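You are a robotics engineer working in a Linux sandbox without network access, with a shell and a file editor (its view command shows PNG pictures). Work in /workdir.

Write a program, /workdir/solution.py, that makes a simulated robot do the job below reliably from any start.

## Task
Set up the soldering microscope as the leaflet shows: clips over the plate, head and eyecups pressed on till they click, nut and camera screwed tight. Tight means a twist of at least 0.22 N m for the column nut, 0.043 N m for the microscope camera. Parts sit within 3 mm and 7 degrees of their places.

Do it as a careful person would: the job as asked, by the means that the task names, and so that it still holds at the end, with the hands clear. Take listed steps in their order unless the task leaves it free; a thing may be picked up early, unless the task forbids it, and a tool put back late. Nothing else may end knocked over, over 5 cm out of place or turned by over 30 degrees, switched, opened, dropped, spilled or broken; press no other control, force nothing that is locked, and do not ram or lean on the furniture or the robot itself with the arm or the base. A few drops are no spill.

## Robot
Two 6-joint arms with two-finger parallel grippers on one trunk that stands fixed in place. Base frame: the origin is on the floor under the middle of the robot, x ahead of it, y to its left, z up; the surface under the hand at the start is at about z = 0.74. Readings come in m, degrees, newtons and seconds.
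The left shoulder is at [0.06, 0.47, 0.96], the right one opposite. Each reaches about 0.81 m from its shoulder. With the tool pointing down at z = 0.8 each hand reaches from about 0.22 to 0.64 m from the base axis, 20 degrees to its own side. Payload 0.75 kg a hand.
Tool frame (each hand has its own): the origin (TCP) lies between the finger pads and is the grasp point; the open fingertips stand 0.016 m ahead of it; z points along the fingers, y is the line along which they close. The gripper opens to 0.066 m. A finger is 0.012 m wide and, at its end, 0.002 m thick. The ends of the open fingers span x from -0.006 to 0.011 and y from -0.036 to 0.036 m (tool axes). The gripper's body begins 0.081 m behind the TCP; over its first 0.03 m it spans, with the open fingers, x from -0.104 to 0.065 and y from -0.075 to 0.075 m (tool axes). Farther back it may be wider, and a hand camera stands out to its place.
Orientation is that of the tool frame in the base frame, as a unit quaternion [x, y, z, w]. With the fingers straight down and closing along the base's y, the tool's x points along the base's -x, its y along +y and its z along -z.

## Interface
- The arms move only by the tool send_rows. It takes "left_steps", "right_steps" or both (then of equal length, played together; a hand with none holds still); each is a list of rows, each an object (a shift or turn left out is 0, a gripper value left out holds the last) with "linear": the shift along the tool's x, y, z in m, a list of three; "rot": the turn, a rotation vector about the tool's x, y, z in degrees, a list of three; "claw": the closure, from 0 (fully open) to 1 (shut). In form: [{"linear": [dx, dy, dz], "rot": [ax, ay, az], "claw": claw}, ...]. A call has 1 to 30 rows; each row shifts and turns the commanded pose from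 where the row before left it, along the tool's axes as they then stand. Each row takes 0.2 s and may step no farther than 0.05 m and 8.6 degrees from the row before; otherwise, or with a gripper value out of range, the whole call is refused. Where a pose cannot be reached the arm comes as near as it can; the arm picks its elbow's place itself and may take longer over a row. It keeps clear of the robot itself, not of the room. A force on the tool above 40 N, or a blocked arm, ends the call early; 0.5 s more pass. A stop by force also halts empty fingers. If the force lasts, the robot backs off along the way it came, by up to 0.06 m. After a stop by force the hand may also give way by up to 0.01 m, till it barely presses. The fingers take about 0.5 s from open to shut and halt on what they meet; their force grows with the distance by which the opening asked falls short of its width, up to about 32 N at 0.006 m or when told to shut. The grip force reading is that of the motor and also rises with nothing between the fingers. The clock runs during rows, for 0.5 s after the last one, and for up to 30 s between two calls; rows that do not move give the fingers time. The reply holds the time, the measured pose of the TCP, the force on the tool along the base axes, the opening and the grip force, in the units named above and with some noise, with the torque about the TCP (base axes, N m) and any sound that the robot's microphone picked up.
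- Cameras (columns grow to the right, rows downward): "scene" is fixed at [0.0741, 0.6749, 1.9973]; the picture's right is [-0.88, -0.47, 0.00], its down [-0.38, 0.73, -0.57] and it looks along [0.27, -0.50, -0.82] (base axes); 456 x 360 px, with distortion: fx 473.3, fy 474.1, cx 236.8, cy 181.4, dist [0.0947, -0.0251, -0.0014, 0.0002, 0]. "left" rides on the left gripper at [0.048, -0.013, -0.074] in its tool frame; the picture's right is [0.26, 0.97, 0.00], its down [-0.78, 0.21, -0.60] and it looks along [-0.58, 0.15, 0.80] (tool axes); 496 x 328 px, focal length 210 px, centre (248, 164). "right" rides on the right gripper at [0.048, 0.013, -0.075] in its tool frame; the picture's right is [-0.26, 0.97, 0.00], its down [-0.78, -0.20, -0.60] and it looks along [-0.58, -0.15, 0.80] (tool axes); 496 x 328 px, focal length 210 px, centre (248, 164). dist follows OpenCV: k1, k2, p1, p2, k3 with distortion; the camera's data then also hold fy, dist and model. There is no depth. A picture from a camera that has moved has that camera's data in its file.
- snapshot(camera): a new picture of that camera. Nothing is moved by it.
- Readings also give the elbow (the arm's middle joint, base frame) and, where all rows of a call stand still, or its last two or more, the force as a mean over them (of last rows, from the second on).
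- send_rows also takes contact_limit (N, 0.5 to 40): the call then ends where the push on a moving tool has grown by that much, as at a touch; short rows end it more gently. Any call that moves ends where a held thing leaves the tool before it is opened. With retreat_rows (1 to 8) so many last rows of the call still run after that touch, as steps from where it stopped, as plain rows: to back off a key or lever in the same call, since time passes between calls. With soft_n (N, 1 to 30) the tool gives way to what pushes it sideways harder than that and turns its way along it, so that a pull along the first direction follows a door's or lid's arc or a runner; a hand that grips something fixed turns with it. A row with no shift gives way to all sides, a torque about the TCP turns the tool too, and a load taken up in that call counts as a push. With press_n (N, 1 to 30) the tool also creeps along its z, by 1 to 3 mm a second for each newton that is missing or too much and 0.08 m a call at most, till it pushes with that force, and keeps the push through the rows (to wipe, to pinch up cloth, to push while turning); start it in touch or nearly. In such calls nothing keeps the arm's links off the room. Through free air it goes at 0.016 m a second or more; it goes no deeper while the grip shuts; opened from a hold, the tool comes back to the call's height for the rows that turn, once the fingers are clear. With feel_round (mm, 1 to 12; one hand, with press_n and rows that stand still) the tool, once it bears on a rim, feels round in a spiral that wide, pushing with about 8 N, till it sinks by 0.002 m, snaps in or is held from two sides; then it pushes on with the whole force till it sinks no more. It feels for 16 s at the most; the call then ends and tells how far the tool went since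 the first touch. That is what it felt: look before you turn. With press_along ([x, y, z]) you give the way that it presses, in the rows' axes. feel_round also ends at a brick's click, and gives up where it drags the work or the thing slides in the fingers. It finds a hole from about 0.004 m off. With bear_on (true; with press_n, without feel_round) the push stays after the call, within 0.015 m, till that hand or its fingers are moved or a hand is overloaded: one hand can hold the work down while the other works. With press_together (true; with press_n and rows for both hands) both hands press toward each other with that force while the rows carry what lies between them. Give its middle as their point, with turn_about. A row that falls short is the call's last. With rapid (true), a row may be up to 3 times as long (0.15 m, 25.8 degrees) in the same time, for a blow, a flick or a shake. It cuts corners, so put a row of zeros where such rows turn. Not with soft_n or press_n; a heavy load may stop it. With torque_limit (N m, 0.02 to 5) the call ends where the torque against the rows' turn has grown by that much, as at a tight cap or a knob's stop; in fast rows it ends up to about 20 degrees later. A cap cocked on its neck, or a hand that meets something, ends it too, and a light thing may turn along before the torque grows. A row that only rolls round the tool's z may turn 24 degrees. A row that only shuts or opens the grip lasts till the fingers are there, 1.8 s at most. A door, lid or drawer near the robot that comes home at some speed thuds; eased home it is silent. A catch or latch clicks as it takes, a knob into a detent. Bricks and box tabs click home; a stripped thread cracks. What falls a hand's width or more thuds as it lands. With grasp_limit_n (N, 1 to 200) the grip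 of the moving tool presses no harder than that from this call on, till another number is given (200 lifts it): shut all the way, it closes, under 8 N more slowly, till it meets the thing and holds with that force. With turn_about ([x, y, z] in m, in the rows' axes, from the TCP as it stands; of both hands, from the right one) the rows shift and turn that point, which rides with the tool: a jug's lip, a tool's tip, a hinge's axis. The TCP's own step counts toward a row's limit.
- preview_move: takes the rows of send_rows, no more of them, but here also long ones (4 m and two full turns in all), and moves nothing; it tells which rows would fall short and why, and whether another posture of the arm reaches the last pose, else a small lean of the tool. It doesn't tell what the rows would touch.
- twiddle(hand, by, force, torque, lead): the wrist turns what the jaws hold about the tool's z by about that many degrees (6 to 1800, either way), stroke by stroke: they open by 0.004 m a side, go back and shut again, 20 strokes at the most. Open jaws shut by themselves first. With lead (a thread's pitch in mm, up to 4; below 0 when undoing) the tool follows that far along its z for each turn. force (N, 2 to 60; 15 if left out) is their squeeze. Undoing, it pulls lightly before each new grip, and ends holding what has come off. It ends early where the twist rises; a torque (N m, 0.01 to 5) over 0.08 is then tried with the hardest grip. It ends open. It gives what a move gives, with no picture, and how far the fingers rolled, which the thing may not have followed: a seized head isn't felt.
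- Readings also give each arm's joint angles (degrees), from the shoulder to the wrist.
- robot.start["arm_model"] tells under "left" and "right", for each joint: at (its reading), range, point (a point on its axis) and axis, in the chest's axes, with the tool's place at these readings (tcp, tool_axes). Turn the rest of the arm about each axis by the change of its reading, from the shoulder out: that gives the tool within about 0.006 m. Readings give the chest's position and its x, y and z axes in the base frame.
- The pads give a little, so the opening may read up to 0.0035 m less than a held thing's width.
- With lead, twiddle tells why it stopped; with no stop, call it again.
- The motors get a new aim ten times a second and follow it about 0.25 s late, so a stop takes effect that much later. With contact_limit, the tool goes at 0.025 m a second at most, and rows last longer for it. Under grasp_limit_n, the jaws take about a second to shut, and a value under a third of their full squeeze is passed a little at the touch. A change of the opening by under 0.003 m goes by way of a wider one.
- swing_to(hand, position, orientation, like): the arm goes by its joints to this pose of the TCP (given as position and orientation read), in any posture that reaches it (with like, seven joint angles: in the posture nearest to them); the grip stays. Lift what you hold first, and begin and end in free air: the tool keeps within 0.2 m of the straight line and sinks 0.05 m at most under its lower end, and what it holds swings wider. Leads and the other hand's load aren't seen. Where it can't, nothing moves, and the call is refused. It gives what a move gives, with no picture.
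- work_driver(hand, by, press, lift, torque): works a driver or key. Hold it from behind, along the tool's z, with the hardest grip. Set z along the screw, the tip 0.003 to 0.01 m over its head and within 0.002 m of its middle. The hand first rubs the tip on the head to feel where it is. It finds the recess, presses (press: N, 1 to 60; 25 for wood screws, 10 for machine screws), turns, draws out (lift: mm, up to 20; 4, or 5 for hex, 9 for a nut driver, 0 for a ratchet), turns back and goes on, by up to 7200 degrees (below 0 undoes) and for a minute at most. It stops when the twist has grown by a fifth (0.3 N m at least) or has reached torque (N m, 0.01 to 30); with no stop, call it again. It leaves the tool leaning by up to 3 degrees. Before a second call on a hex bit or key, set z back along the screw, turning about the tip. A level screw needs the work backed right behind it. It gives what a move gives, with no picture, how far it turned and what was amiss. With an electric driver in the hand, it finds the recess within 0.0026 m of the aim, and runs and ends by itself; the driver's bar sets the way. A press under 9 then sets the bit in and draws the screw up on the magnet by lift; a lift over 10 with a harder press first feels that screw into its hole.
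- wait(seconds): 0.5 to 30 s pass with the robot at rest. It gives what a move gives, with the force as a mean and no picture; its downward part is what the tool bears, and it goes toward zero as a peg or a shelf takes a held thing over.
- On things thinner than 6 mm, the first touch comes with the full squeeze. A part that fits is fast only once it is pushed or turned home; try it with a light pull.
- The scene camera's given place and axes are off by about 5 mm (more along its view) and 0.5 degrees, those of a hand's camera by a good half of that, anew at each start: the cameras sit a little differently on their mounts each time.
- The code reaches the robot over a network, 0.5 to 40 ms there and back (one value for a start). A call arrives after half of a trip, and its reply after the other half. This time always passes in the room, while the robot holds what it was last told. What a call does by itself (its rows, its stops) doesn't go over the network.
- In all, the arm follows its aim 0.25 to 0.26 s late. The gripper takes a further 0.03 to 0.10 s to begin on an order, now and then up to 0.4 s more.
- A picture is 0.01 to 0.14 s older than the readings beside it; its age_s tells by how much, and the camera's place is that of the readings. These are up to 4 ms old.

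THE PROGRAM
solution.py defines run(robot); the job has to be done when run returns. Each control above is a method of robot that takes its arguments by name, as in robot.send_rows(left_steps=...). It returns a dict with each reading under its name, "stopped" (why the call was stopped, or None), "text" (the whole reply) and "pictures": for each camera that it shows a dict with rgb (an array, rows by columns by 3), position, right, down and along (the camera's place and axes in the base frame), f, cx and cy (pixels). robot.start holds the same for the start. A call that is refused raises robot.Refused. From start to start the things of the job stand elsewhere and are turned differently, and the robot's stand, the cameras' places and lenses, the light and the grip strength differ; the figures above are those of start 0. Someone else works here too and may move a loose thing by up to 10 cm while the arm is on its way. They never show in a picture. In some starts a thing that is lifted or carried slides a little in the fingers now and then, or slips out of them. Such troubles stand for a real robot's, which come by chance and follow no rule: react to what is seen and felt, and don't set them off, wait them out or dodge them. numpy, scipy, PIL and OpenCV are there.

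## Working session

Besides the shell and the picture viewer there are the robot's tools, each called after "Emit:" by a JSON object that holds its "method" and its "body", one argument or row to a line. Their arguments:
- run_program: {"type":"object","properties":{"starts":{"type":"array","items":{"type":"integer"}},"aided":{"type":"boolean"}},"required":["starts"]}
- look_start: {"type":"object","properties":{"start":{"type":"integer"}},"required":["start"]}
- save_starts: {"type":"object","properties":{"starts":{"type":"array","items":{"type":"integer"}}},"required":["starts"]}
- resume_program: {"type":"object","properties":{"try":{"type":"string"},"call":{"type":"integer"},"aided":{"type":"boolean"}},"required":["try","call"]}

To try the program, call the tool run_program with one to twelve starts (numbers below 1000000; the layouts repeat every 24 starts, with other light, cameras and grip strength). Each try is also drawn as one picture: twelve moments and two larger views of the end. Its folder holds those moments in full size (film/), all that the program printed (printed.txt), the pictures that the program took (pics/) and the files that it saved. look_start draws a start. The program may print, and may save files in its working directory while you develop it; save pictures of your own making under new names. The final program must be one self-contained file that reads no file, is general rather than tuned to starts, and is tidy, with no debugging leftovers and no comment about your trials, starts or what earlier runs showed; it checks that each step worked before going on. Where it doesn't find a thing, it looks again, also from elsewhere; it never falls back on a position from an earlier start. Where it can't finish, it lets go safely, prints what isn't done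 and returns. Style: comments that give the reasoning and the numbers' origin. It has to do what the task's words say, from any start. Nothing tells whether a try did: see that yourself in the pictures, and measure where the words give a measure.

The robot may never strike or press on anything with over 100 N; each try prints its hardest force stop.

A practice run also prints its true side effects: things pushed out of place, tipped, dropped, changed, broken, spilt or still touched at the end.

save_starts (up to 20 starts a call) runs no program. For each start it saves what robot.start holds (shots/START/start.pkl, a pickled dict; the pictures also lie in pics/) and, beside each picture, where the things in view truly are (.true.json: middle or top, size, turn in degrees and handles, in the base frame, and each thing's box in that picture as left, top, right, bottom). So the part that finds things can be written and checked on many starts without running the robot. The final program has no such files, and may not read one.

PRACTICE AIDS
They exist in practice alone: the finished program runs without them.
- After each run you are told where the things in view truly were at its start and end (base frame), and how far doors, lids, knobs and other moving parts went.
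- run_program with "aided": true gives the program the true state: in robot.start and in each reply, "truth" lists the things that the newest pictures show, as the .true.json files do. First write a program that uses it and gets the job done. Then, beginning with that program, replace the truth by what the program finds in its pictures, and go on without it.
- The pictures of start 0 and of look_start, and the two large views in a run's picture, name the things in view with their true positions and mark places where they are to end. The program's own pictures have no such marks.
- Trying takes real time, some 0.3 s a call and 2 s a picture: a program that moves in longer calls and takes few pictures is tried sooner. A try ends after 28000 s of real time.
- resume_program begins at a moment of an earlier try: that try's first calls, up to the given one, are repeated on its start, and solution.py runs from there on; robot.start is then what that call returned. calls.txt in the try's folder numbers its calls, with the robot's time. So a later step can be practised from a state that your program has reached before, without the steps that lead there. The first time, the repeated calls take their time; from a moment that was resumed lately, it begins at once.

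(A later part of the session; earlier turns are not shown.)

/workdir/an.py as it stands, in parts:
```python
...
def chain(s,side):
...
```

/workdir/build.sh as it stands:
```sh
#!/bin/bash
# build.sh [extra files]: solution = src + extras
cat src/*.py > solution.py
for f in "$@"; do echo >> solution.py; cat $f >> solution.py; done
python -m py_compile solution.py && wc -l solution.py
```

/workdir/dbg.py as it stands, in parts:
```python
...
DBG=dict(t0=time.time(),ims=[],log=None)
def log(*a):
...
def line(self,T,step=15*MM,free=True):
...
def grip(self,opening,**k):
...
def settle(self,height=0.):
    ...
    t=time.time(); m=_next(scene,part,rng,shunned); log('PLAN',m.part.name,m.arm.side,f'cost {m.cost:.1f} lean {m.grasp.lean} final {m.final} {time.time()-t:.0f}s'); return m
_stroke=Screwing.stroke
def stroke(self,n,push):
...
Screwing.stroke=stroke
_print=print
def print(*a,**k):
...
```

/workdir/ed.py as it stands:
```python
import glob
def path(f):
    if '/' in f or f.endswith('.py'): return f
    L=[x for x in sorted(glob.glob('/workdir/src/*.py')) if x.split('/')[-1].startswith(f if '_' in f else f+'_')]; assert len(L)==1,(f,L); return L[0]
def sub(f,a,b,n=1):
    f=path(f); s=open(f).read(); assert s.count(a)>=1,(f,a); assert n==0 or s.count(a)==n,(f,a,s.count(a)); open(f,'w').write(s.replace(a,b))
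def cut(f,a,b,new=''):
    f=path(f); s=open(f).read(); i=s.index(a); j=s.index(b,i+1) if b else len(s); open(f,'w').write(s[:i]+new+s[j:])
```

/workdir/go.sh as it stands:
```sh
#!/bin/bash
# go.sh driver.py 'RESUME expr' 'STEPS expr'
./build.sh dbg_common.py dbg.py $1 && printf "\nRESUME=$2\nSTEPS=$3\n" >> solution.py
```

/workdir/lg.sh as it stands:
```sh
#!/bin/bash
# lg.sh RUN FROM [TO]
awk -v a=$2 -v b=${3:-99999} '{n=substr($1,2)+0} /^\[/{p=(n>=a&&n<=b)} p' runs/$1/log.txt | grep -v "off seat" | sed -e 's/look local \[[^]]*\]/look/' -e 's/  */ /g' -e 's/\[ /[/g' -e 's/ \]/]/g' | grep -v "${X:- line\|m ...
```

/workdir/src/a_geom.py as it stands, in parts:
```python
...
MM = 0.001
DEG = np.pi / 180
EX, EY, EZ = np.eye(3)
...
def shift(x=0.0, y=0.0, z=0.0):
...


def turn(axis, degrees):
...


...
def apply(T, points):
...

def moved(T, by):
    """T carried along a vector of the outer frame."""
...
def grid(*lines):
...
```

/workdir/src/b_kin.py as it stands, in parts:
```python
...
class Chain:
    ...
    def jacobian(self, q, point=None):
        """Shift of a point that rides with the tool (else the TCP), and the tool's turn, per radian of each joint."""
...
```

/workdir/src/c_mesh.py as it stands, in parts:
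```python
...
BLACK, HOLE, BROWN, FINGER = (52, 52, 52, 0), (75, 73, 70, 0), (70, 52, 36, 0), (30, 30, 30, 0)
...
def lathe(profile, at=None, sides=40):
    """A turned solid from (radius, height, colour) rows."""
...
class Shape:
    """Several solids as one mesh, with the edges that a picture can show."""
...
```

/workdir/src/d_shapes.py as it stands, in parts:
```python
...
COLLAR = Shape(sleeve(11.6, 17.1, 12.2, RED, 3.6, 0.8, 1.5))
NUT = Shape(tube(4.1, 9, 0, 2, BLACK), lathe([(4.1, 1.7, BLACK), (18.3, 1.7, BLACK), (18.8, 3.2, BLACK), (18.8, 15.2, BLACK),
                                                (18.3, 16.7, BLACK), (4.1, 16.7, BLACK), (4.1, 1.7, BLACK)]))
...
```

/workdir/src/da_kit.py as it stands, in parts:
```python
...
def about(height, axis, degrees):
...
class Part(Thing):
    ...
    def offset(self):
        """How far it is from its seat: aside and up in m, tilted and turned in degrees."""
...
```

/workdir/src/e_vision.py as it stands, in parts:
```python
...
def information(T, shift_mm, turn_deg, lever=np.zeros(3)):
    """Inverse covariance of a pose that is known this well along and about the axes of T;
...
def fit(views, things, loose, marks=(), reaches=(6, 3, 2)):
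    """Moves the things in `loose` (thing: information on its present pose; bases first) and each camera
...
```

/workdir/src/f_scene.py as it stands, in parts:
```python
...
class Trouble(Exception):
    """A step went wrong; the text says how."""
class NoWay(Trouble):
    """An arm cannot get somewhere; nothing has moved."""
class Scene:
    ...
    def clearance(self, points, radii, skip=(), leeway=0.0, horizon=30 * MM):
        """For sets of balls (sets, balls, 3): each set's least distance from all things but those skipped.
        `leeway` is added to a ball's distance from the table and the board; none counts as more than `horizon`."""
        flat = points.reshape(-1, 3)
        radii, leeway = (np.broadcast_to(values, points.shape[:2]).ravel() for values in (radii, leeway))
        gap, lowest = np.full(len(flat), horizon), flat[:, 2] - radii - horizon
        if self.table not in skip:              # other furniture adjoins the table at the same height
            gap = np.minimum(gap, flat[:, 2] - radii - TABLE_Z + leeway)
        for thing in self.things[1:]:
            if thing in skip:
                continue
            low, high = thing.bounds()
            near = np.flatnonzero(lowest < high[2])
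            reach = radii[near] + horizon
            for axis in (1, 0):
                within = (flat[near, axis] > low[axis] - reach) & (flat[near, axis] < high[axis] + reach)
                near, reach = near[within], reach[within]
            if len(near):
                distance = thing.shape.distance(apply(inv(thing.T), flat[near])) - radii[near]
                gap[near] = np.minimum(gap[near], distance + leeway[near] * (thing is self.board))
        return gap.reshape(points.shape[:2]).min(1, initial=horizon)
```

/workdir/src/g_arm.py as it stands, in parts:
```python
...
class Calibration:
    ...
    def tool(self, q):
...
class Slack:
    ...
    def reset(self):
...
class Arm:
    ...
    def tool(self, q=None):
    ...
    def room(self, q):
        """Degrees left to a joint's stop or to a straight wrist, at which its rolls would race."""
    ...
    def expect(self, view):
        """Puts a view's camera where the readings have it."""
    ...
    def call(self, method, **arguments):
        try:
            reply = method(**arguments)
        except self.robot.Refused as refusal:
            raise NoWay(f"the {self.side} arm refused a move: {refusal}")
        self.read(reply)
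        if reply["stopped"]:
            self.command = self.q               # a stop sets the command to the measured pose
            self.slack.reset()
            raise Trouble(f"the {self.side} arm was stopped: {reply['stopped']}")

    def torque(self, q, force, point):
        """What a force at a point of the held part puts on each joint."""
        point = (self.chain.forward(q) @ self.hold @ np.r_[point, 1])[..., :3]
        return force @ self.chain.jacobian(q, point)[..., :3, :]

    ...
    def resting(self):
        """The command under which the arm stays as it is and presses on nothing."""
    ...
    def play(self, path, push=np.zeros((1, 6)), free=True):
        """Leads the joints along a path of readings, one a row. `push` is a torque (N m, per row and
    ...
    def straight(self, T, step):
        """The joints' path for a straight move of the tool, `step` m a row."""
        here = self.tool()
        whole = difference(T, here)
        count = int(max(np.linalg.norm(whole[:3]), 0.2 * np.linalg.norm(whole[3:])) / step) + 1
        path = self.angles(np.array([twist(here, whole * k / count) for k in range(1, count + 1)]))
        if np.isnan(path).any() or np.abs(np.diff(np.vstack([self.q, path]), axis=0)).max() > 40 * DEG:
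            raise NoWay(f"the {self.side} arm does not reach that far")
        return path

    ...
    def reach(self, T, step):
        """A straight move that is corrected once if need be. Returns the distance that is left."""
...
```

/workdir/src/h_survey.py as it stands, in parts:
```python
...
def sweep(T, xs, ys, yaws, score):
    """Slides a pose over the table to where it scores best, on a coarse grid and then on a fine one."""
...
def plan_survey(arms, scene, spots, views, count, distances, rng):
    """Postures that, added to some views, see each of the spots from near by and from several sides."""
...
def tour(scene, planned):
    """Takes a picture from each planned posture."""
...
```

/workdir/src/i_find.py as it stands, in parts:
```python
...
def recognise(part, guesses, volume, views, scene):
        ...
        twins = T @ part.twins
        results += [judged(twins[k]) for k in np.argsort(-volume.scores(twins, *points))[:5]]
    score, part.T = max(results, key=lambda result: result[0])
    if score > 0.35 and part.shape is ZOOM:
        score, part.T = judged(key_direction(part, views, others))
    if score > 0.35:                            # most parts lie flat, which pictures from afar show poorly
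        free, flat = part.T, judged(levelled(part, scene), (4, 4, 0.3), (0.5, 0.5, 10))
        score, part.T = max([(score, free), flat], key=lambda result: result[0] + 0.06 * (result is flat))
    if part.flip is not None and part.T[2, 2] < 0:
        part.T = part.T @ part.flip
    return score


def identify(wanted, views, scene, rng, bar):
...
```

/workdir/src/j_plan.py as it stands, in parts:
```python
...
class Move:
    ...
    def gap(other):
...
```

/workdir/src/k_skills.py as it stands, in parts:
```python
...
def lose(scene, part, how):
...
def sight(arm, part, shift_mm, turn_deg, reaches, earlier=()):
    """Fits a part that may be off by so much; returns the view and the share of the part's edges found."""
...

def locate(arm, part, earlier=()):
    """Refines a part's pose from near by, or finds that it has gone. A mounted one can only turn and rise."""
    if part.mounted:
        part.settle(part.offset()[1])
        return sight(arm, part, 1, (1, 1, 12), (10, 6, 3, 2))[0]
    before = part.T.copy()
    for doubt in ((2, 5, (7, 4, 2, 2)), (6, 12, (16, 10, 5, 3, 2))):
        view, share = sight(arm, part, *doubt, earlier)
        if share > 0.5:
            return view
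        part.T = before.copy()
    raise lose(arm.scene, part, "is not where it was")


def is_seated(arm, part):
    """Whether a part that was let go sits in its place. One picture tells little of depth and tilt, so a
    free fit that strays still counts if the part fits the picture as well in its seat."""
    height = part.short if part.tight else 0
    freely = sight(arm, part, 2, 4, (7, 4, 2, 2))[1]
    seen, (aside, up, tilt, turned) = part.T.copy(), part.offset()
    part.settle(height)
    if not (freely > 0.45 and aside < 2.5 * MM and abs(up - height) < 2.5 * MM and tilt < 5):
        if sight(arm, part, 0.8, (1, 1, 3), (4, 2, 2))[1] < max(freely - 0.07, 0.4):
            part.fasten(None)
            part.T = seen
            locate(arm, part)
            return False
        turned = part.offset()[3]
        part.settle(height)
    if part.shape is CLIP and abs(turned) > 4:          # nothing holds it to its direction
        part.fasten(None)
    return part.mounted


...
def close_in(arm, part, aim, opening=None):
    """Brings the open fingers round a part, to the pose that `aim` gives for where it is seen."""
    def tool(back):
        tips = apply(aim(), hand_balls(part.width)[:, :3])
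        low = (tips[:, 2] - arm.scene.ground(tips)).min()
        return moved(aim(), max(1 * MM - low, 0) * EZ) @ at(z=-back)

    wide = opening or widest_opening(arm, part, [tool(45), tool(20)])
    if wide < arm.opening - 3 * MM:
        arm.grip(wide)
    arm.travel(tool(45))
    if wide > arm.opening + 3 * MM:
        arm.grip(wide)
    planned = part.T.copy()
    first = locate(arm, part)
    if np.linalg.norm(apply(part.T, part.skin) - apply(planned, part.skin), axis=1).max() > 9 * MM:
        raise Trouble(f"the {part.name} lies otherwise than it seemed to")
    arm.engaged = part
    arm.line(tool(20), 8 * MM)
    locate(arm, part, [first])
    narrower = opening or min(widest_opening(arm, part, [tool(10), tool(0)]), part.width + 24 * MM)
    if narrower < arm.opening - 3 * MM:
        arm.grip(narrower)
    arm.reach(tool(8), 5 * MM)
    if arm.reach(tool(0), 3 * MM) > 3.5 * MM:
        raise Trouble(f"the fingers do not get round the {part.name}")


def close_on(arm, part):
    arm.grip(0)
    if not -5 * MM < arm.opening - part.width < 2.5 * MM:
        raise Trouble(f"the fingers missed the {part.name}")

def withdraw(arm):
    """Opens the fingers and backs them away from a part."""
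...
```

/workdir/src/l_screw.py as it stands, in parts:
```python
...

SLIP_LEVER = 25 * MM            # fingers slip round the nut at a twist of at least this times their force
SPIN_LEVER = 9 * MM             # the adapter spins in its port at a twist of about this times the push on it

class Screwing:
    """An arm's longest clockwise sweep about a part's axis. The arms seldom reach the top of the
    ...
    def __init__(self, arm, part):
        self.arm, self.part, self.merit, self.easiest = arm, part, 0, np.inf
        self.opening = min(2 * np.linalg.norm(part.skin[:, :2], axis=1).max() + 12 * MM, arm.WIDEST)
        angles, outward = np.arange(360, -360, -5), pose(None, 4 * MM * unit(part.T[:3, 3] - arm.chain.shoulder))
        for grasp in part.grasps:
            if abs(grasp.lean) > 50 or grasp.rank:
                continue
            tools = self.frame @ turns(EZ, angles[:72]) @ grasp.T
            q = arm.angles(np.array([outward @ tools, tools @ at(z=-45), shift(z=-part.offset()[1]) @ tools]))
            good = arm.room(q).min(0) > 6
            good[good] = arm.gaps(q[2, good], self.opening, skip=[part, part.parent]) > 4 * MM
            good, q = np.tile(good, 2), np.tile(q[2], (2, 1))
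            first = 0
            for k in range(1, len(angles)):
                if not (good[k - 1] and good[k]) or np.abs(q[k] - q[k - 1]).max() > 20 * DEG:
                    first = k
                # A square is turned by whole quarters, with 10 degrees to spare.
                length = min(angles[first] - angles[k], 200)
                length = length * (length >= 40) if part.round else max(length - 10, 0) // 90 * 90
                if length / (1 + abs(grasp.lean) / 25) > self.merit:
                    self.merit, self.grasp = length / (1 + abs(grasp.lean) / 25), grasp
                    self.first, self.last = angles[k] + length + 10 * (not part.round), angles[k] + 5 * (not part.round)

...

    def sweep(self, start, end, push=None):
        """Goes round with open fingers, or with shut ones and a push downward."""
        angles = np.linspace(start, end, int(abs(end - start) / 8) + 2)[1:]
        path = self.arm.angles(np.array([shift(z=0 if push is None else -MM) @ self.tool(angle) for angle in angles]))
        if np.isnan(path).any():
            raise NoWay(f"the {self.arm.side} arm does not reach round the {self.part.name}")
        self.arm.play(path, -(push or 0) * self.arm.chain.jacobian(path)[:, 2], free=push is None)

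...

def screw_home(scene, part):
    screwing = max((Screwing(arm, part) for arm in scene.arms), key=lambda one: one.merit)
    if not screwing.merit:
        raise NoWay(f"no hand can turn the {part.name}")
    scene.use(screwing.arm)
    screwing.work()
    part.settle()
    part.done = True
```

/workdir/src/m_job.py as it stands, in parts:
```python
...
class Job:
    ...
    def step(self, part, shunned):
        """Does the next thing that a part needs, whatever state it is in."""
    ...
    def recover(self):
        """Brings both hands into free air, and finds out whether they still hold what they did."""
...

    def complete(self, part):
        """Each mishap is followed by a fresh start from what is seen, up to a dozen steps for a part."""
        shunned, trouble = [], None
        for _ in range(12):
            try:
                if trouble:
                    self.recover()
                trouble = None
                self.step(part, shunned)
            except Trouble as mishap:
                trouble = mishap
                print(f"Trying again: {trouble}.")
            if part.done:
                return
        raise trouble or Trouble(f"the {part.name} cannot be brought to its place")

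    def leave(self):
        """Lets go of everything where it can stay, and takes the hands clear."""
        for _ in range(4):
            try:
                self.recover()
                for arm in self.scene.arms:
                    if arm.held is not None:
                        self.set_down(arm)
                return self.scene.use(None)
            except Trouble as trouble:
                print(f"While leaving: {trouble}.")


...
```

```bash
cd /workdir && python - <<'E'
from ed import *
cut('d_sh','NUT = Shape(','LIGHT =','''NUT = Shape(lathe([(4.1, 0, BLACK), (16.7, 0, BLACK), (16.7, 3, BLACK), (18.6, 3, BLACK), (18.6, 16.7, BLACK),
                   (4.1, 16.7, BLACK), (4.1, 0, BLACK)]))
''')
sub('i_f','''    if part.flip is not None and part.T[2, 2] < 0:
        part.T = part.T @ part.flip
''','''    if part.flip is not None and part.T[2, 2] < 0:
        part.T = part.T @ part.flip
    if part.shape is NUT and part.T[2, 2] < -0.7:       # its narrow base shows from near by only
        part.T = part.T @ about(8.35, EX, 180)
''')
sub('f_sc','''                gap[near] = np.minimum(gap[near], distance + leeway[near] * (thing is self.board))
''','''                # The robot keeps its hands 12 mm from its own trunk.
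                gap[near] = np.minimum(gap[near], distance + leeway[near] * (thing is self.board) - 12 * MM * (thing is self.trunk))
''')
sub('g_arm','''            raise Trouble(f"the {self.side} arm was stopped: {reply['stopped']}")
''','''            raise Trouble(f"the {self.side} arm was stopped: {reply['stopped']}")
        if any("out of reach" in key for key in reply):
            self.slack.reset()
            self.command = self.resting()
            raise Trouble(f"the {self.side} arm fell short")
''')
sub('g_arm','''        if np.isnan(path).any() or np.abs(np.diff(np.vstack([self.q, path]), axis=0)).max() > 40 * DEG:''',
'''        if self.chain.room(path).min() < min(self.chain.room(self.q) - 0.5, 1) \\
                or np.abs(np.diff(np.vstack([self.q, path]), axis=0)).max() > 40 * DEG:''')
cut('k_sk','def locate(','def is_seated','''def locate(arm, part, earlier=()):
    """Refines a part's pose from near by, or finds that it has gone. A mounted one can only turn and rise."""
    if part.mounted:
        part.settle(part.offset()[1])
        view, share = sight(arm, part, 1, (1, 1, 12), (10, 6, 3, 2))
        if share < 0.3:
            raise Trouble(f"the {part.name} does not show where it should")
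        return view
    before, results = part.T.copy(), []
    for doubt in ((2, 5, (7, 4, 2, 2)), (6, 12, (16, 10, 5, 3, 2))):
        part.T = before.copy()
        view, share = sight(arm, part, *doubt, earlier)
        if share > 0.58:
            return view
        results.append((share - 0.05 * len(results), part.T, arm.local, view))
    share, T, local, view = max(results, key=lambda result: result[0])
    if share < 0.42:
        part.T = before
        raise lose(arm.scene, part, "is not where it was")
    part.T, arm.local = T, local
    return view


''')
sub('k_sk','''    arm.reach(tool(8), 5 * MM)
    if arm.reach(tool(0), 3 * MM) > 3.5 * MM:
        raise Trouble(f"the fingers do not get round the {part.name}")
''','''    arm.reach(tool(8), 5 * MM)
    miss = arm.reach(tool(0), 3 * MM)
    above = arm.tool()[2, 3] - tool(0)[2, 3]
    if miss > 2 * MM and 0 < above < 2 * MM:            # a fingertip drags on the ground: once more, a little higher
        arm.line(moved(arm.tool(), 3 * MM * EZ), 3 * MM, free=False)
        miss = arm.reach(moved(tool(0), (above + 0.7 * MM) * EZ), 3 * MM)
    if miss > 3.5 * MM:
        raise Trouble(f"the fingers do not get round the {part.name}")
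''')
sub('l_sc','''SLIP_LEVER = 25 * MM            # fingers slip round the nut at a twist of at least this times their force
''','')
sub('l_sc','''        self.arm, self.part, self.merit, self.easiest = arm, part, 0, np.inf
''','''        self.arm, self.part, self.merit = arm, part, 0
        self.angle, self.running, self.proofs = None, [], 0     # where the hand is, the twists of running down, signs of tightness
''')
cut('l_sc','    def sweep(self','def screw_home','''    def sweep(self, end, push=None):
        """Goes round to an angle, with open fingers, or with shut ones and a push downward."""
        arm, angles = self.arm, np.linspace(self.angle, end, int(abs(end - self.angle) / 8) + 2)[1:]
        path = arm.angles(np.array([shift(z=0 if push is None else -MM) @ self.tool(angle) for angle in angles]))
        if np.isnan(path).any():
            raise NoWay(f"the {arm.side} arm does not reach round the {self.part.name}")
        arm.play(path, -(push or 0) * arm.chain.jacobian(path)[:, 2], free=push is None)
        self.angle = end

    def drive(self, degrees, push):
        """Turns the gripped part clockwise, no farther than the sweep goes. Returns the twist on it in N m."""
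        arm, part, end = self.arm, self.part, max(self.angle - degrees, self.last)
        if arm.opening < part.width - 6 * MM:
            raise Trouble(f"the fingers lost the {part.name}")
        part.T = part.T @ turn(EZ, end - self.angle)
        self.sweep(end, push)
        lever = arm.tool()[:3, 3] - part.T[:3, 3]
        return arm.reply[arm.side + "_moment"][2] + np.cross(lever, arm.reply[arm.side + "_wrist_force"])[2]

    def wrench(self):
        """A stroke on the nut. Once down, its twist grows by 0.02 N m a degree, and at about twice the twist asked for
        the loose stand turns along; so the steps get short near the end, and shorter when the twist has begun to rise.
        The joints' friction, read while running down, is taken off."""
        part, rise = self.part, 0
        self.arm.grip(0, newtons=20)
        while self.angle > self.last and self.proofs < 3:
            far = part.offset()[1] > 2 * MM and not self.proofs
            twist_read = self.drive(4 if rise > 0.1 else 30 if far else 10, 0)
            rise = twist_read - np.median(self.running or [0.1])
            self.running += [twist_read] * int(rise < 0.1)
            self.proofs += int(rise > 1.25 * part.tight) + 2 * int(rise > 1.8 * part.tight)

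    def clutch(self):
        """A stroke on the camera. Once it is home, the adapter spins along under it. A push, built up over the first
        strokes, makes that take three times the twist asked for; it shows as a rise over the twist of running down."""
        part, twists = self.part, []
        push = min(4 + len(self.running), 3 * part.tight / SPIN_LEVER)
        self.arm.grip(0, newtons=1.5 * push)
        while self.angle > self.last:
            twists.append(self.drive(32, push))
        self.running.append(np.mean(twists))
        refused = len(self.running) > 10 and self.running[-1] > min(self.running) + 1.5 * part.tight
        self.proofs = self.proofs + 2 if refused else 0

    def work(self):
        """Turns the part, stroke by stroke, until it is down and has proved tight."""
        arm, part = self.arm, self.part
        close_in(arm, part, lambda: self.tool(self.start), self.opening)
        self.angle = self.start
        # The nut has seven turns to go and the camera three; a few more are granted.
        for count in range(int((11 if part.round else 7) * 360 / (self.first - self.last))):
            self.wrench() if part.round else self.clutch()
            arm.grip(self.opening)
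            if part.round or count % 2 == 0 or self.proofs:
                locate(arm, part)
            if self.proofs >= 3:
                break
            self.sweep(self.start)
            if np.linalg.norm(arm.tool()[:3, 3] - self.tool(self.start)[:3, 3]) > 2 * MM:
                arm.line(self.tool(self.start), 3 * MM)
        withdraw(arm)
        if self.proofs < 3 or part.offset()[1] > 2.5 * MM:
            raise Trouble(f"the {part.name} does not come tight")


''')
cut('m_job','    def complete(','    def leave','''    def look_again(self, part):
        """After repeated mishaps nothing is taken for granted: the stand may have slid, and a loose part is sought anew."""
        scene, stand = self.scene, self.scene.stand
        if any(arm.held is not None for arm in scene.arms):
            return
        views = tour(scene, plan_survey(scene.arms, scene, apply(stand.T, grid((-.09, .09), (-.07, .07), [.02])), [], 4,
                                        (0.26, 0.33), self.rng))
        for view in views:
            view.arm.expect(view)
        marks, results, before = scene.marks + [other for other in scene.parts if other.mounted], [], stand.T
        for reaches in ((5, 3, 2), (28, 16, 8, 4, 2)):
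            stand.T = before
            found = fit(views, scene.things, {stand: information(before, (15, 15, 0.01), (0.01, 0.01, 8))}, marks, reaches)
            results.append((found[stand][0], stand.T))
        stand.T = max(results, key=lambda result: result[0])[1]
        if part in scene.parts and not part.mounted:
            lose(scene, part, "")

    def complete(self, part):
        """Each mishap is followed by a fresh start from what is seen, up to twenty steps for a part."""
        shunned, trouble, mishaps = [], None, 0
        for _ in range(20):
            try:
                if trouble:
                    self.recover()
                    if mishaps % 3 == 0:
                        self.look_again(part)
                trouble = None
                self.step(part, shunned)
            except Trouble as mishap:
                trouble, mishaps = mishap, mishaps + 1
                print(f"Trying again: {trouble}.")
            if part.done:
                return
        raise trouble or Trouble(f"the {part.name} cannot be brought to its place")

''')
cut('dbg.py','_stroke=Screwing.stroke','_print=print','''_drive=Screwing.drive
def drive(self,d,push):
    r=_drive(self,d,push); DBG.setdefault('dr',[]).append(f"{d}:{100*r:.0f}({self.arm.opening/MM:.1f})"); return r
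Screwing.drive=drive
def _wrapS(name):
    f=getattr(Screwing,name)
    def g(self):
        a=self.angle; DBG['dr']=[]
        try: f(self)
        finally:
            T=[x['yaw'] for x in DBG['robot'].truth or [] if x['name'] in(self.part.name,self.part.parent.name)]
            log(f'STROKE {self.arm.side} lean {self.grasp.lean} {a:.0f}->{self.angle:.0f} h {self.part.offset()[1]/MM:.1f} proofs {self.proofs}',*DBG['dr'],T)
    setattr(Screwing,name,g)
_wrapS('wrench'); _wrapS('clutch')
''')
E
grep -n "class Thing" -A48 src/c_mesh.py; ./go.sh x3.py None 'range(16)'
```

```text
143:class Thing:
144-    """A shape at a pose. One that is fastened to a base goes along with it."""
145-
146-    def __init__(self, shape, T, name=""):
147-        self.shape, self.name, self.base, self.T = shape, name, None, T
148-
149-    @property
150-    def T(self):
151-        return self.own if self.base is None else self.base.T @ self.own
152-
153-    @T.setter
154-    def T(self, T):
155-        self.own = T if self.base is None else inv(self.base.T) @ T
156-
157-    def fasten(self, base):
158-        self.base, self.T = base, self.T
159-
160-    @property
161-    def middle(self):
162-        return apply(self.T, self.shape.middle)
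163-
164-    def bounds(self):
165-        half = np.abs(self.T[:3, :3]) @ self.shape.half
166-        return self.middle - half, self.middle + half
2640 solution.py
```

```bash
cd /workdir && python - <<'E'
from ed import *
sub('l_sc','np.median(self.running or [0.1])','np.median(self.running + [0.08] * 3)')
E
./go.sh x3.py None 'range(16)'
```

```text
2640 solution.py
```

Emit:
{"method": "run_program", "body": {
  "starts": [8,15,20,21],
  "aided": true
}}

```text
start 8: the program ran to its end; ended at 1752 s after 1068 calls; force stops 0; side effects: none; picture: runs/049_start8/film.png
truly, at the start (base frame, m): stage plate middle [0.236, 0.276, 0.753], turned 178.0 degrees; stage clip middle [0.446, 0.538, 0.75], turned -89.0 degrees; stage clip middle [0.372, 0.58, 0.745], turned 115.0 degrees; long spacer middle [0.51, 0.125, 0.777], turned -152.0 degrees; focus arm middle [0.394, 0.386, 0.773], turned -90.0 degrees; red collar middle [0.525, 0.006, 0.746], turned -173.0 degrees; ring light middle [0.239, 0.416, 0.762], turned -130.0 degrees; zoom body middle [0.323, -0.171, 0.793], turned 91.0 degrees; eyepiece middle [0.214, -0.018, 0.773], turned 132.0 degrees; eyepiece middle [0.249, -0.25, 0.765], turned -177.0 degrees; camera adapter middle [0.263, -0.098, 0.776], turned 118.0 degrees; column nut middle [0.259, 0.518, 0.756], turned 24.0 degrees; microscope head middle [0.372, -0.086, 0.784], turned 172.0 degrees; eyecup middle [0.357, 0.269, 0.756], turned 141.0 degrees; eyecup middle [0.234, -0.18, 0.756], turned 157.0 degrees; microscope camera middle [0.459, -0.225, 0.769], turned 49.0 degrees
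truly, at the end (base frame, m): stage plate middle [0.304, 0.15, 0.773], turned -67.0 degrees; stage clip middle [0.321, 0.116, 0.776], turned -153.0 degrees; stage clip middle [0.321, 0.184, 0.776], turned -27.0 degrees; long spacer middle [0.409, 0.149, 0.819], turned -90.0 degrees; focus arm middle [0.351, 0.15, 0.882], turned -91.0 degrees; red collar middle [0.409, 0.149, 0.913], turned -91.0 degrees; ring light middle [0.304, 0.151, 0.865], turned -162.0 degrees; zoom body middle [0.311, 0.151, 0.891], turned -93.0 degrees; eyepiece middle [0.27, 0.183, 0.996], turned 83.0 degrees; eyepiece middle [0.27, 0.121, 0.996], turned 66.0 degrees; camera adapter middle [0.315, 0.152, 0.994], turned -150.0 degrees; column nut middle [0.409, 0.15, 0.927], turned -172.0 degrees; microscope head middle [0.296, 0.151, 0.964], turned -90.0 degrees; eyecup middle [0.257, 0.183, 1.019], turned 15.0 degrees; eyecup middle [0.257, 0.121, 1.019], turned 81.0 degrees; microscope camera middle [0.315, 0.152, 1.038], turned -162.0 degrees
[85] survey [1.06, 0.9, 0.75, 1.06, 0.85, 0.94, 0.82, 0.8, 0.78, 0.78, 0.9, 0.89, 0.9, 0.83, 0.85, 0.96] 16
[119] Trying again: the fingers do not get round the stage clip.
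[184] Trying again: the stage clip sticks.
[290] Trying again: as it is held, the stage clip cannot be put there.
[1068] END [] real 2773s cpu 316s

start 15: the program ran to its end; ended at 1829 s after 1022 calls; force stops 15, the hardest at 52 N; side effects: mi head is still touched; picture: runs/049_start15/film.png
truly, at the start (base frame, m): stage plate middle [0.321, 0.501, 0.75], turned -20.0 degrees; stage clip middle [0.488, 0.255, 0.753], turned 125.0 degrees; stage clip middle [0.231, 0.424, 0.745], turned 94.0 degrees; long spacer middle [0.325, 0.29, 0.785], turned -123.0 degrees; focus arm middle [0.444, 0.336, 0.773], turned -90.0 degrees; red collar middle [0.429, 0.254, 0.754], turned -42.0 degrees; ring light middle [0.402, 0.426, 0.762], turned -90.0 degrees; zoom body middle [0.615, -0.059, 0.766], turned -71.0 degrees; eyepiece middle [0.314, -0.065, 0.773], turned 12.0 degrees; eyepiece middle [0.318, -0.39, 0.755], turned 155.0 degrees; camera adapter middle [0.486, -0.183, 0.776], turned 146.0 degrees; column nut middle [0.492, 0.436, 0.756], turned -90.0 degrees; microscope head middle [0.607, -0.126, 0.776], turned -154.0 degrees; eyecup middle [0.243, 0.067, 0.755], turned 97.0 degrees; eyecup middle [0.566, 0.137, 0.748], turned -55.0 degrees; microscope camera middle [0.473, -0.275, 0.769], turned -139.0 degrees
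truly, at the end (base frame, m): stage plate middle [0.353, 0.099, 0.773], turned -106.0 degrees; stage clip middle [0.367, 0.135, 0.776], turned -37.0 degrees; long spacer middle [0.458, 0.099, 0.819], turned 90.0 degrees; focus arm middle [0.4, 0.099, 0.882], turned -90.0 degrees; red collar middle [0.458, 0.099, 0.913], turned 0.0 degrees; ring light middle [0.353, 0.098, 0.865], turned -120.0 degrees; zoom body middle [0.357, 0.101, 0.892], turned -59.0 degrees; eyepiece middle [0.314, -0.066, 0.773], turned 12.0 degrees; eyepiece middle [0.318, -0.39, 0.755], turned 155.0 degrees; camera adapter middle [0.486, -0.184, 0.776], turned 146.0 degrees; column nut middle [0.458, 0.099, 0.927], turned 33.0 degrees; microscope head middle [0.341, 0.094, 0.966], turned -90.0 degrees; eyecup middle [0.242, 0.067, 0.754], turned 96.0 degrees; eyecup middle [0.566, 0.137, 0.748], turned -55.0 degrees; microscope camera middle [0.473, -0.276, 0.769], turned -139.0 degrees; microscope stand middle [0.393, 0.099, 0.84], turned -90.0 degrees
eadings are from after the stop); the commanded pose is now the measured one.
[401] Trying again: the left arm was stopped: stopped in row 3 (left hand): the force on the tool passed its limit at 42 N (the readings are from after the stop); the commanded pose is now the measured one.
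[451] Trying again: the left arm was stopped: stopped in row 3 (left hand): the force on the tool passed its limit at 45 N (the readings are from after the stop); the commanded pose is now the measured one.
[463] Trying again: the left arm was stopped: stopped in row 3 (left hand): the force on the tool passed its limit at 42 N (the readings are from after the stop); the commanded pose is now the measured one.
[973] Trying again: the right arm does not reach that far.
[975] Trying again: the right arm does not reach that far.
[977] Trying again: the right arm does not reach that far.
[979] Trying again: the right arm does not reach that far.
[981] Trying again: the right arm does not reach that far.
[983] Trying again: the right arm does not reach that far.
[985] Trying again: the right arm does not reach that far.
[987] Trying again: the right arm does not reach that far.
[989] Trying again: the right arm does not reach that far.
[991] Trying again: the right arm does not reach that far.
[993] Trying again: the right arm does not reach that far.
[995] Trying again: the right arm does not reach that far.
[997] Trying again: the right arm does not reach that far.
[999] Trying again: the right arm does not reach that far.
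[1001] Trying again: the right arm does not reach that far.
[1003] Trying again: the right arm does not reach that far.
[1005] Trying again: the right arm does not reach that far.
[1008] Trying again: as it is held, the microscope head cannot be put there.
[1012] Trying again: the right arm was stopped: stopped in row 5 (right hand): the force on the tool passed its limit at 40 N (the readings are from after the stop); the commanded pose is now the measured one.
[1014] Trying again: the right arm does not reach that far.
[1014] GIVEN UP microscope head the right arm does not reach that far
[1016] While leaving: the right arm does not reach that far.
[1018] While leaving: the right arm does not reach that far.
[1020] While leaving: the right arm does not reach that far.
[1022] While leaving: the right arm does not reach that far.
[1022] END ['microscope head', 'eyepiece', 'eyepiece', 'eyecup', 'eyecup', 'camera adapter', 'microscope camera'] real 2656s cpu 556s

start 20: the program ran to its end; ended at 1443 s after 924 calls; force stops 1, the hardest at 40 N; side effects: none; picture: runs/049_start20/film.png
truly, at the start (base frame, m): stage plate middle [0.291, -0.054, 0.753], turned 110.0 degrees; stage clip middle [0.527, 0.143, 0.753], turned -87.0 degrees; stage clip middle [0.353, 0.02, 0.753], turned -45.0 degrees; long spacer middle [0.509, -0.311, 0.785], turned 3.0 degrees; focus arm middle [0.46, 0.031, 0.773], turned 100.0 degrees; red collar middle [0.322, -0.322, 0.754], turned 72.0 degrees; ring light middle [0.313, 0.19, 0.76], turned 113.0 degrees; zoom body middle [0.579, -0.187, 0.785], turned -178.0 degrees; eyepiece middle [0.331, -0.692, 0.755], turned -1.0 degrees; eyepiece middle [0.323, -0.384, 0.773], turned -87.0 degrees; camera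 adapter middle [0.531, -0.572, 0.776], turned 35.0 degrees; microscope head middle [0.686, -0.363, 0.776], turned 168.0 degrees; eyecup middle [0.499, -0.088, 0.756], turned -178.0 degrees; eyecup middle [0.343, -0.441, 0.756], turned -38.0 degrees; microscope camera middle [0.386, -0.347, 0.769], turned -150.0 degrees; microscope stand middle [0.392, -0.199, 0.84], turned -90.0 degrees
truly, at the end (base frame, m): stage plate middle [0.354, -0.199, 0.773], turned 84.0 degrees; stage clip middle [0.369, -0.165, 0.776], turned -33.0 degrees; stage clip middle [0.37, -0.233, 0.776], turned -154.0 degrees; long spacer middle [0.458, -0.199, 0.819], turned 0.0 degrees; focus arm middle [0.4, -0.199, 0.882], turned -90.0 degrees; ring light middle [0.354, -0.199, 0.865], turned -30.0 degrees; zoom body middle [0.36, -0.199, 0.891], turned -92.0 degrees; eyepiece middle [0.319, -0.229, 0.996], turned 62.0 degrees; eyepiece middle [0.32, -0.167, 0.996], turned -39.0 degrees; camera adapter middle [0.364, -0.199, 0.994], turned 153.0 degrees; microscope head middle [0.345, -0.198, 0.964], turned -91.0 degrees; eyecup middle [0.307, -0.167, 1.019], turned -105.0 degrees; eyecup middle [0.306, -0.229, 1.019], turned 25.0 degrees; microscope camera middle [0.364, -0.199, 1.038], turned -64.0 degrees; folded teal t-shirt middle [0.422, 0.581, 0.769], turned -89.0 degrees; folded teal t-shirt middle [0.418, 0.571, 0.749], turned -91.0 degrees
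[86] survey [1.02, 0.96, 0.94, 1.09, 0.88, 1.0, 0.85, 0.93, 0.98, 1.01, 0.98, 0.93, 0.96, 0.95, 0.92, 0.89] 16
[589] Trying again: the right arm was stopped: stopped in row 3 (right hand): the force on the tool passed its limit at 40 N (the readings are from after the stop); the commanded pose is now the measured one.
[924] END [] real 2309s cpu 234s

start 21: the program ran to its end; ended at 2141 s after 1333 calls; force stops 7, the hardest at 51 N; side effects: none; picture: runs/049_start21/film.png
truly, at the start (base frame, m): stage plate middle [0.271, 0.173, 0.753], turned -123.0 degrees; stage clip middle [0.38, 0.428, 0.745], turned 129.0 degrees; stage clip middle [0.341, 0.346, 0.753], turned -174.0 degrees; long spacer middle [0.441, 0.306, 0.785], turned 88.0 degrees; focus arm middle [0.444, 0.236, 0.773], turned -90.0 degrees; red collar middle [0.362, 0.12, 0.754], turned 84.0 degrees; ring light middle [0.501, 0.404, 0.759], turned 5.0 degrees; zoom body middle [0.579, -0.038, 0.785], turned 63.0 degrees; eyepiece middle [0.394, -0.205, 0.773], turned 71.0 degrees; eyepiece middle [0.317, -0.453, 0.765], turned -30.0 degrees; camera adapter middle [0.312, -0.267, 0.776], turned -132.0 degrees; column nut middle [0.492, 0.336, 0.756], turned -90.0 degrees; microscope head middle [0.394, -0.4, 0.781], turned 94.0 degrees; eyecup middle [0.589, 0.046, 0.748], turned -127.0 degrees; eyecup middle [0.497, -0.384, 0.754], turned -78.0 degrees; microscope camera middle [0.607, -0.118, 0.761], turned -96.0 degrees
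truly, at the end (base frame, m): stage plate middle [0.353, 0.002, 0.773], turned -137.0 degrees; stage clip middle [0.371, 0.035, 0.776], turned -23.0 degrees; long spacer middle [0.458, 0.002, 0.819], turned 90.0 degrees; focus arm middle [0.4, 0.003, 0.882], turned -91.0 degrees; red collar middle [0.458, 0.002, 0.913], turned 89.0 degrees; ring light middle [0.353, 0.004, 0.865], turned -62.0 degrees; zoom body middle [0.359, 0.004, 0.891], turned -93.0 degrees; eyepiece middle [0.321, 0.038, 0.996], turned 161.0 degrees; eyepiece middle [0.316, -0.023, 0.996], turned -12.0 degrees; camera adapter middle [0.363, 0.003, 0.994], turned 158.0 degrees; column nut middle [0.458, 0.002, 0.927], turned -17.0 degrees; microscope head middle [0.344, 0.005, 0.964], turned -95.0 degrees; eyecup middle [0.303, -0.022, 1.019], turned 153.0 degrees; eyecup middle [0.308, 0.039, 1.019], turned 107.0 degrees; microscope camera middle [0.363, 0.003, 1.038], turned -179.0 degrees; folded teal t-shirt middle [0.422, 0.781, 0.769], turned -89.0 degrees
[90] survey [1.09, 0.98, 0.99, 1.12, 0.96, 0.98, 1.05, 1.02, 0.83, 0.86, 0.96, 0.66, 0.82, 0.71, 0.87, 0.69] 16
[127] Trying again: the fingers missed the stage clip.
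[130] Trying again: no hand can take the stage clip where it lies.
[130] Trying again: no hand can take the stage clip where it lies.
[170] Trying again: the fingers do not get round the stage clip.
[206] Trying again: the left arm was stopped: stopped in row 11 (left hand): the force on the tool passed its limit at 50 N (the readings are from after the stop); the commanded pose is now the measured one.
[208] Trying again: no hand can take the stage clip where it lies.
[246] Trying again: the left arm was stopped: stopped in row 5 (left hand): the force on the tool passed its limit at 51 N (the readings are from after the stop); the commanded pose is now the measured one.
[283] Trying again: the left arm was stopped: stopped in row 11 (left hand): the force on the tool passed its limit at 47 N (the readings are from after the stop); the commanded pose is now the measured one.
[285] Trying again: no hand can take the stage clip where it lies.
[323] Trying again: the left arm was stopped: stopped in row 5 (left hand): the force on the tool passed its limit at 50 N (the readings are from after the stop); the commanded pose is now the measured one.
[361] Trying again: the left arm was stopped: stopped in row 9 (left hand): the force on the tool passed its limit at 41 N (the readings are from after the stop); the commanded pose is now the measured one.
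[363] Trying again: no hand can take the stage clip where it lies.
[399] Trying again: the left arm was stopped: stopped in row 8 (left hand): the force on the tool passed its limit at 42 N (the readings are from after the stop); the commanded pose is now the measured one.
[438] Trying again: the left arm was stopped: stopped in row 4 (left hand): the force on the tool passed its limit at 41 N (the readings are from after the stop); the commanded pose is now the measured one.
[440] Trying again: no hand can take the stage clip where it lies.
[513] Trying again: as it is held, the stage clip cannot be put there.
[1333] END [] real 2988s cpu 409s
```

```bash
cd /workdir; X=mass ./lg.sh 049_start21 117 250 | cut -c1-175 | grep -v "^\[.*\] grip 66"
```

```text
[119] look stand [-0.1 0.3 0.1] 0.00 | stage clip 0.76/144 d[-1. -2.1 3.1 -11.7 11.2 3.] truth-me [2. 1.6 0.3] tilt 90/106
[120] line 17 miss [-0.4 0.9 -0.3 -0.3 -0.3 -0.2] F [-7.7 -1.1 2.8]
[121] look stand [-0.1 0.3 0.1] 0.00 | stage clip 0.72/261 d[0.2 -0.3 2.3 -4.8 5.6 1.] truth-me [2.3 2. -0.1] tilt 90/113
[122] grip 37.0 -> 37.2 0.0 [0.2 0.3 -0. 0.2 0.1 -0.]
[123] line 15 miss [2.2 0.8 0.3 0.2 -0.6 -0.2] F [-4.6 -0.6 5.4]
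[124] line 2 miss [2.2 0.3 0.5 0.1 -0.4 0.] F [6.9 1.6 7.5]
[125] line 10 miss [1.6 1.2 2.7 0.4 -0.8 0.3] F [9.7 2. -3.1]
[126] line 3 miss [1.9 0.1 2.9 1. -0.3 0.4] F [-4.5 0.7 16.6]
[127] grip 0.0 -> 0.0 25.4 [0.6 -0.4 -0.2 0.4 0.2 0.1]
[127] PRINT Trying again: the fingers missed the stage clip.
[128] grip 29.0 -> 29.0 0.1 [0.1 -0.3 -0. 0.2 0.1 -0.]
[129] line 12 miss [-4.5 -5.3 -2. 0.9 2.6 -0.1] F [-14.2 -4.5 15.4]
[130] line 35 miss [-4.4 0.1 -8.6 -0.4 1.4 -0.4] F [-9.5 -3. 3.2]
[130] PRINT Trying again: no hand can take the stage clip where it lies.
[130] PRINT Trying again: no hand can take the stage clip where it lies.
[161] PLAN stage clip left cost 6.4 lean 60 final True 0s
[164] look stand [-0.2 -0.1 -0.] 0.00 | stage clip 0.77/144 d[-0.7 -1.6 1.8 -9.4 7.7 1.7] truth-me [1.4 1.3 0.5] tilt 90/102
[165] line 28 miss [0.5 0.8 -0.1 0. -0.2 -0.2] F [-6.7 -1.2 2.]
[166] look stand [-0.2 -0.1 -0.] 0.00 | stage clip 0.78/311 d[-0.2 -0.2 1.6 -4.6 4.6 0.8] truth-me [1.9 1.6 0.5] tilt 90/108
[167] grip 37.0 -> 37.1 0.1 [0.7 0.1 -0.4 -0.3 -0.1 0.1]
[168] line 14 miss [0.1 0.8 -0.4 0.1 -0.3 -0.] F [-5.9 -1.4 3.2]
[169] line 8 miss [5.5 2.6 3.2 -0. -1.1 0.4] F [13.9 3.5 4.]
[170] line 7 miss [4.9 2.4 3. -0.1 -1.1 0.5] F [15.2 3.2 9.5]
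[170] PRINT Trying again: the fingers do not get round the stage clip.
[171] line 12 miss [-4.7 -4.2 -4.3 0. 0.9 -0.9] F [-7.1 -1.9 2.9]
[172] line 35 miss [-5. -4.2 -2.1 0.3 0.8 -0.7] F [-6. -0.7 0.4]
[172] PLAN stage clip left cost 7.0 lean -90 final False 8s
[176] look stand [-0.3 -0.1 -0.] 0.74 | stage clip 0.62/125 d[0.2 -0.6 -0.1 2.3 -1.3 0.1] truth-me [1.6 1.9 0.2] tilt 90/106
[177] line 26 miss [-0.9 0.7 -1.1 -0.2 0.2 0.1] F [1.4 1. 3.6]
[178] look stand [-0.3 -0.1 -0.] 0.82 | stage clip 0.83/274 d[0.2 1.5 -3.9 9.1 -10.2 -2.1] truth-me [0.9 0.8 0.5] tilt 90/92
[179] grip 37.0 -> 37.0 0.0 [-0. -0. -0.1 0.1 0. -0.]
[180] line 12 miss [-0. -1.3 0.6 -0.1 -0.3 0.] F [6.7 -0.7 -5.]
[181] line 9 miss [1.3 0.2 -0.2 0.1 -0.1 -0.1] F [-4.4 0.8 2.7]
[182] grip 0.0 -> 11.3 32.9 [0.2 0.1 -0. 0. -0. -0.]
[183] line 30 miss [0.2 0.3 0.1 0.1 0.1 0.1] F [1.3 0.2 -5.5]
[184] look stand [-0.3 -0.1 -0.] 0.00 | held 0.71/49 d[-1.8 0.2 -1.6 0.1 2. -0.4] truth-me [0.3 -0.6 2.] tilt 90/90
[187] look stand [-0.3 -0.1 -0.] 0.00 | held 0.78/46 d[-0. -0.1 -0.3 -0. 1.1 -0.3] truth-me [-0.2 -0.6 2.] tilt 89/89
[188] line 13 miss [-0.2 0.1 -0.1 -0.1 -0. 0.1] F [1.1 1.2 3.]
[189] look stand [-0.3 -0.1 -0.] 0.00 | held 0.78/51 d[0.1 0. 0. -0. 0. -0.] truth-me [0.3 -1.1 2.] tilt 90/90
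[190] line 6 miss [0.3 0.8 -0.1 0.2 0. 0.2] F [-3.2 0. 2.1]
[191] line 9 miss [0.3 0.8 2.1 0.3 -0. 0.2] F [-5.4 0.4 9.5]
[191] touch() h 12.0 -> -0.5 off [0.4 0.9 0.3 -0. 0.2] F [-5.4 0.4 9.5]
[191] enter() h 12.0 -> -0.5 off [0.4 0.9 0.3 -0. 0.2] F [-5.4 0.4 9.5]
[192] line 3 miss [0.7 0.8 2.6 0.2 -0.2 -0.] F [-9.4 -0.8 9.5]
[193] look stand [-0.3 -0.1 -0.] 0.00 | held 0.77/48 d[0.1 -0. -0. -0. -0. 0.1] truth-me [-0.7 -0.9 1.5] tilt 90/90
[193] lower() h -0.5 -> -0.6 off [0.7 0.9 0.2 -0.2 -0.1] F [-9.4 -0.8 9.5]
[194] grip 29.0 -> 29.4 0.1 [0.6 0.4 0. -0. -0.1 -0.2]
[195] line 12 miss [0.5 0.4 -0.9 0.3 -0. -0.3] F [4.5 0.8 -5.2]
[196] line 29 miss [-0.6 0.2 -0.3 0. 0.1 -0.] F [0.3 0.3 -5.1]
[197] look stand [-0.3 -0.1 -0.] 0.00 | stage clip 0.68/113 d[0.8 0.7 0.2 -0.5 0.7 -0.2] truth-me [0.4 -0.5 -0.5] tilt 90/90
[197] PLAN stage clip left cost 6.3 lean 50 final True 0s
[202] look stand [-0.3 -0.1 -0.] 0.00 | stage clip 0.81/149 d[0.1 -0. -0.2 0.9 -0.5 0.2] truth-me [0.3 -0.5 -0.6] tilt 90/90
[203] line 26 miss [0. -0.3 -0.4 0.1 -0.2 -0.2] F [1.7 1.1 3.8]
[204] look stand [-0.3 -0.1 -0.] 0.00 | stage clip 0.78/303 d[1.6 -1. 4.1 -13.8 -14.9 1.6] truth-me [-1.3 1.1 0.2] tilt 90/110
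[205] grip 37.0 -> 36.9 0.1 [-0.3 -0.1 -0.8 0.1 0. -0.2]
[206] REPLY send_rows stopped in row 11 (left hand): the force on the tool passed its limit at 50 N (the readings are from after the stop); the commanded pose is now the measu
[206] PRINT Trying again: the left arm was stopped: stopped in row 11 (left hand): the force on the tool passed its limit at 50 N (the readings are from after the stop); the c
[207] line 12 miss [3.2 3.4 5.5 0.3 -0.7 0.2] F [5.7 2.8 -5.5]
[208] line 24 miss [3.1 3.3 5. 0.4 -1.1 0.4] F [7.8 3.1 -6.1]
[208] PRINT Trying again: no hand can take the stage clip where it lies.
[239] PLAN stage clip left cost 6.8 lean 60 final True 0s
[242] look stand [-0.1 -0.3 0.] 0.00 | stage clip 0.76/144 d[1.6 -0.2 2.7 -8.5 -8.4 1.5] truth-me [-1. 0.3 0.3] tilt 90/102
[243] line 28 miss [7. 8.2 9.2 0.5 0.7 2.5] F [3.8 2.4 20.3]
[244] look stand [-0.1 -0.3 0.] 0.00 | stage clip 0.80/289 d[0.1 -0.2 1.2 -3.9 -4.2 0.8] truth-me [-1.1 0.7 0.5] tilt 90/108
[245] grip 37.0 -> 37.1 0.0 [0.1 -0.4 0.6 -0.2 -0.1 -0.]
[246] REPLY send_rows stopped in row 5 (left hand): the force on the tool passed its limit at 51 N (the readings are from after the stop); the commanded pose is now the measur
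[246] PRINT Trying again: the left arm was stopped: stopped in row 5 (left hand): the force on the tool passed its limit at 51 N (the readings are from after the stop); the co
[247] line 12 miss [2.2 1.5 4.2 0.8 -0.7 -0.4] F [6.9 2.9 -6.2]
[248] line 25 miss [0.4 1.5 4.5 0.8 -0.5 -0.5] F [3.2 1.4 -5.4]
[248] PLAN stage clip left cost 6.4 lean -90 final False 6s
```

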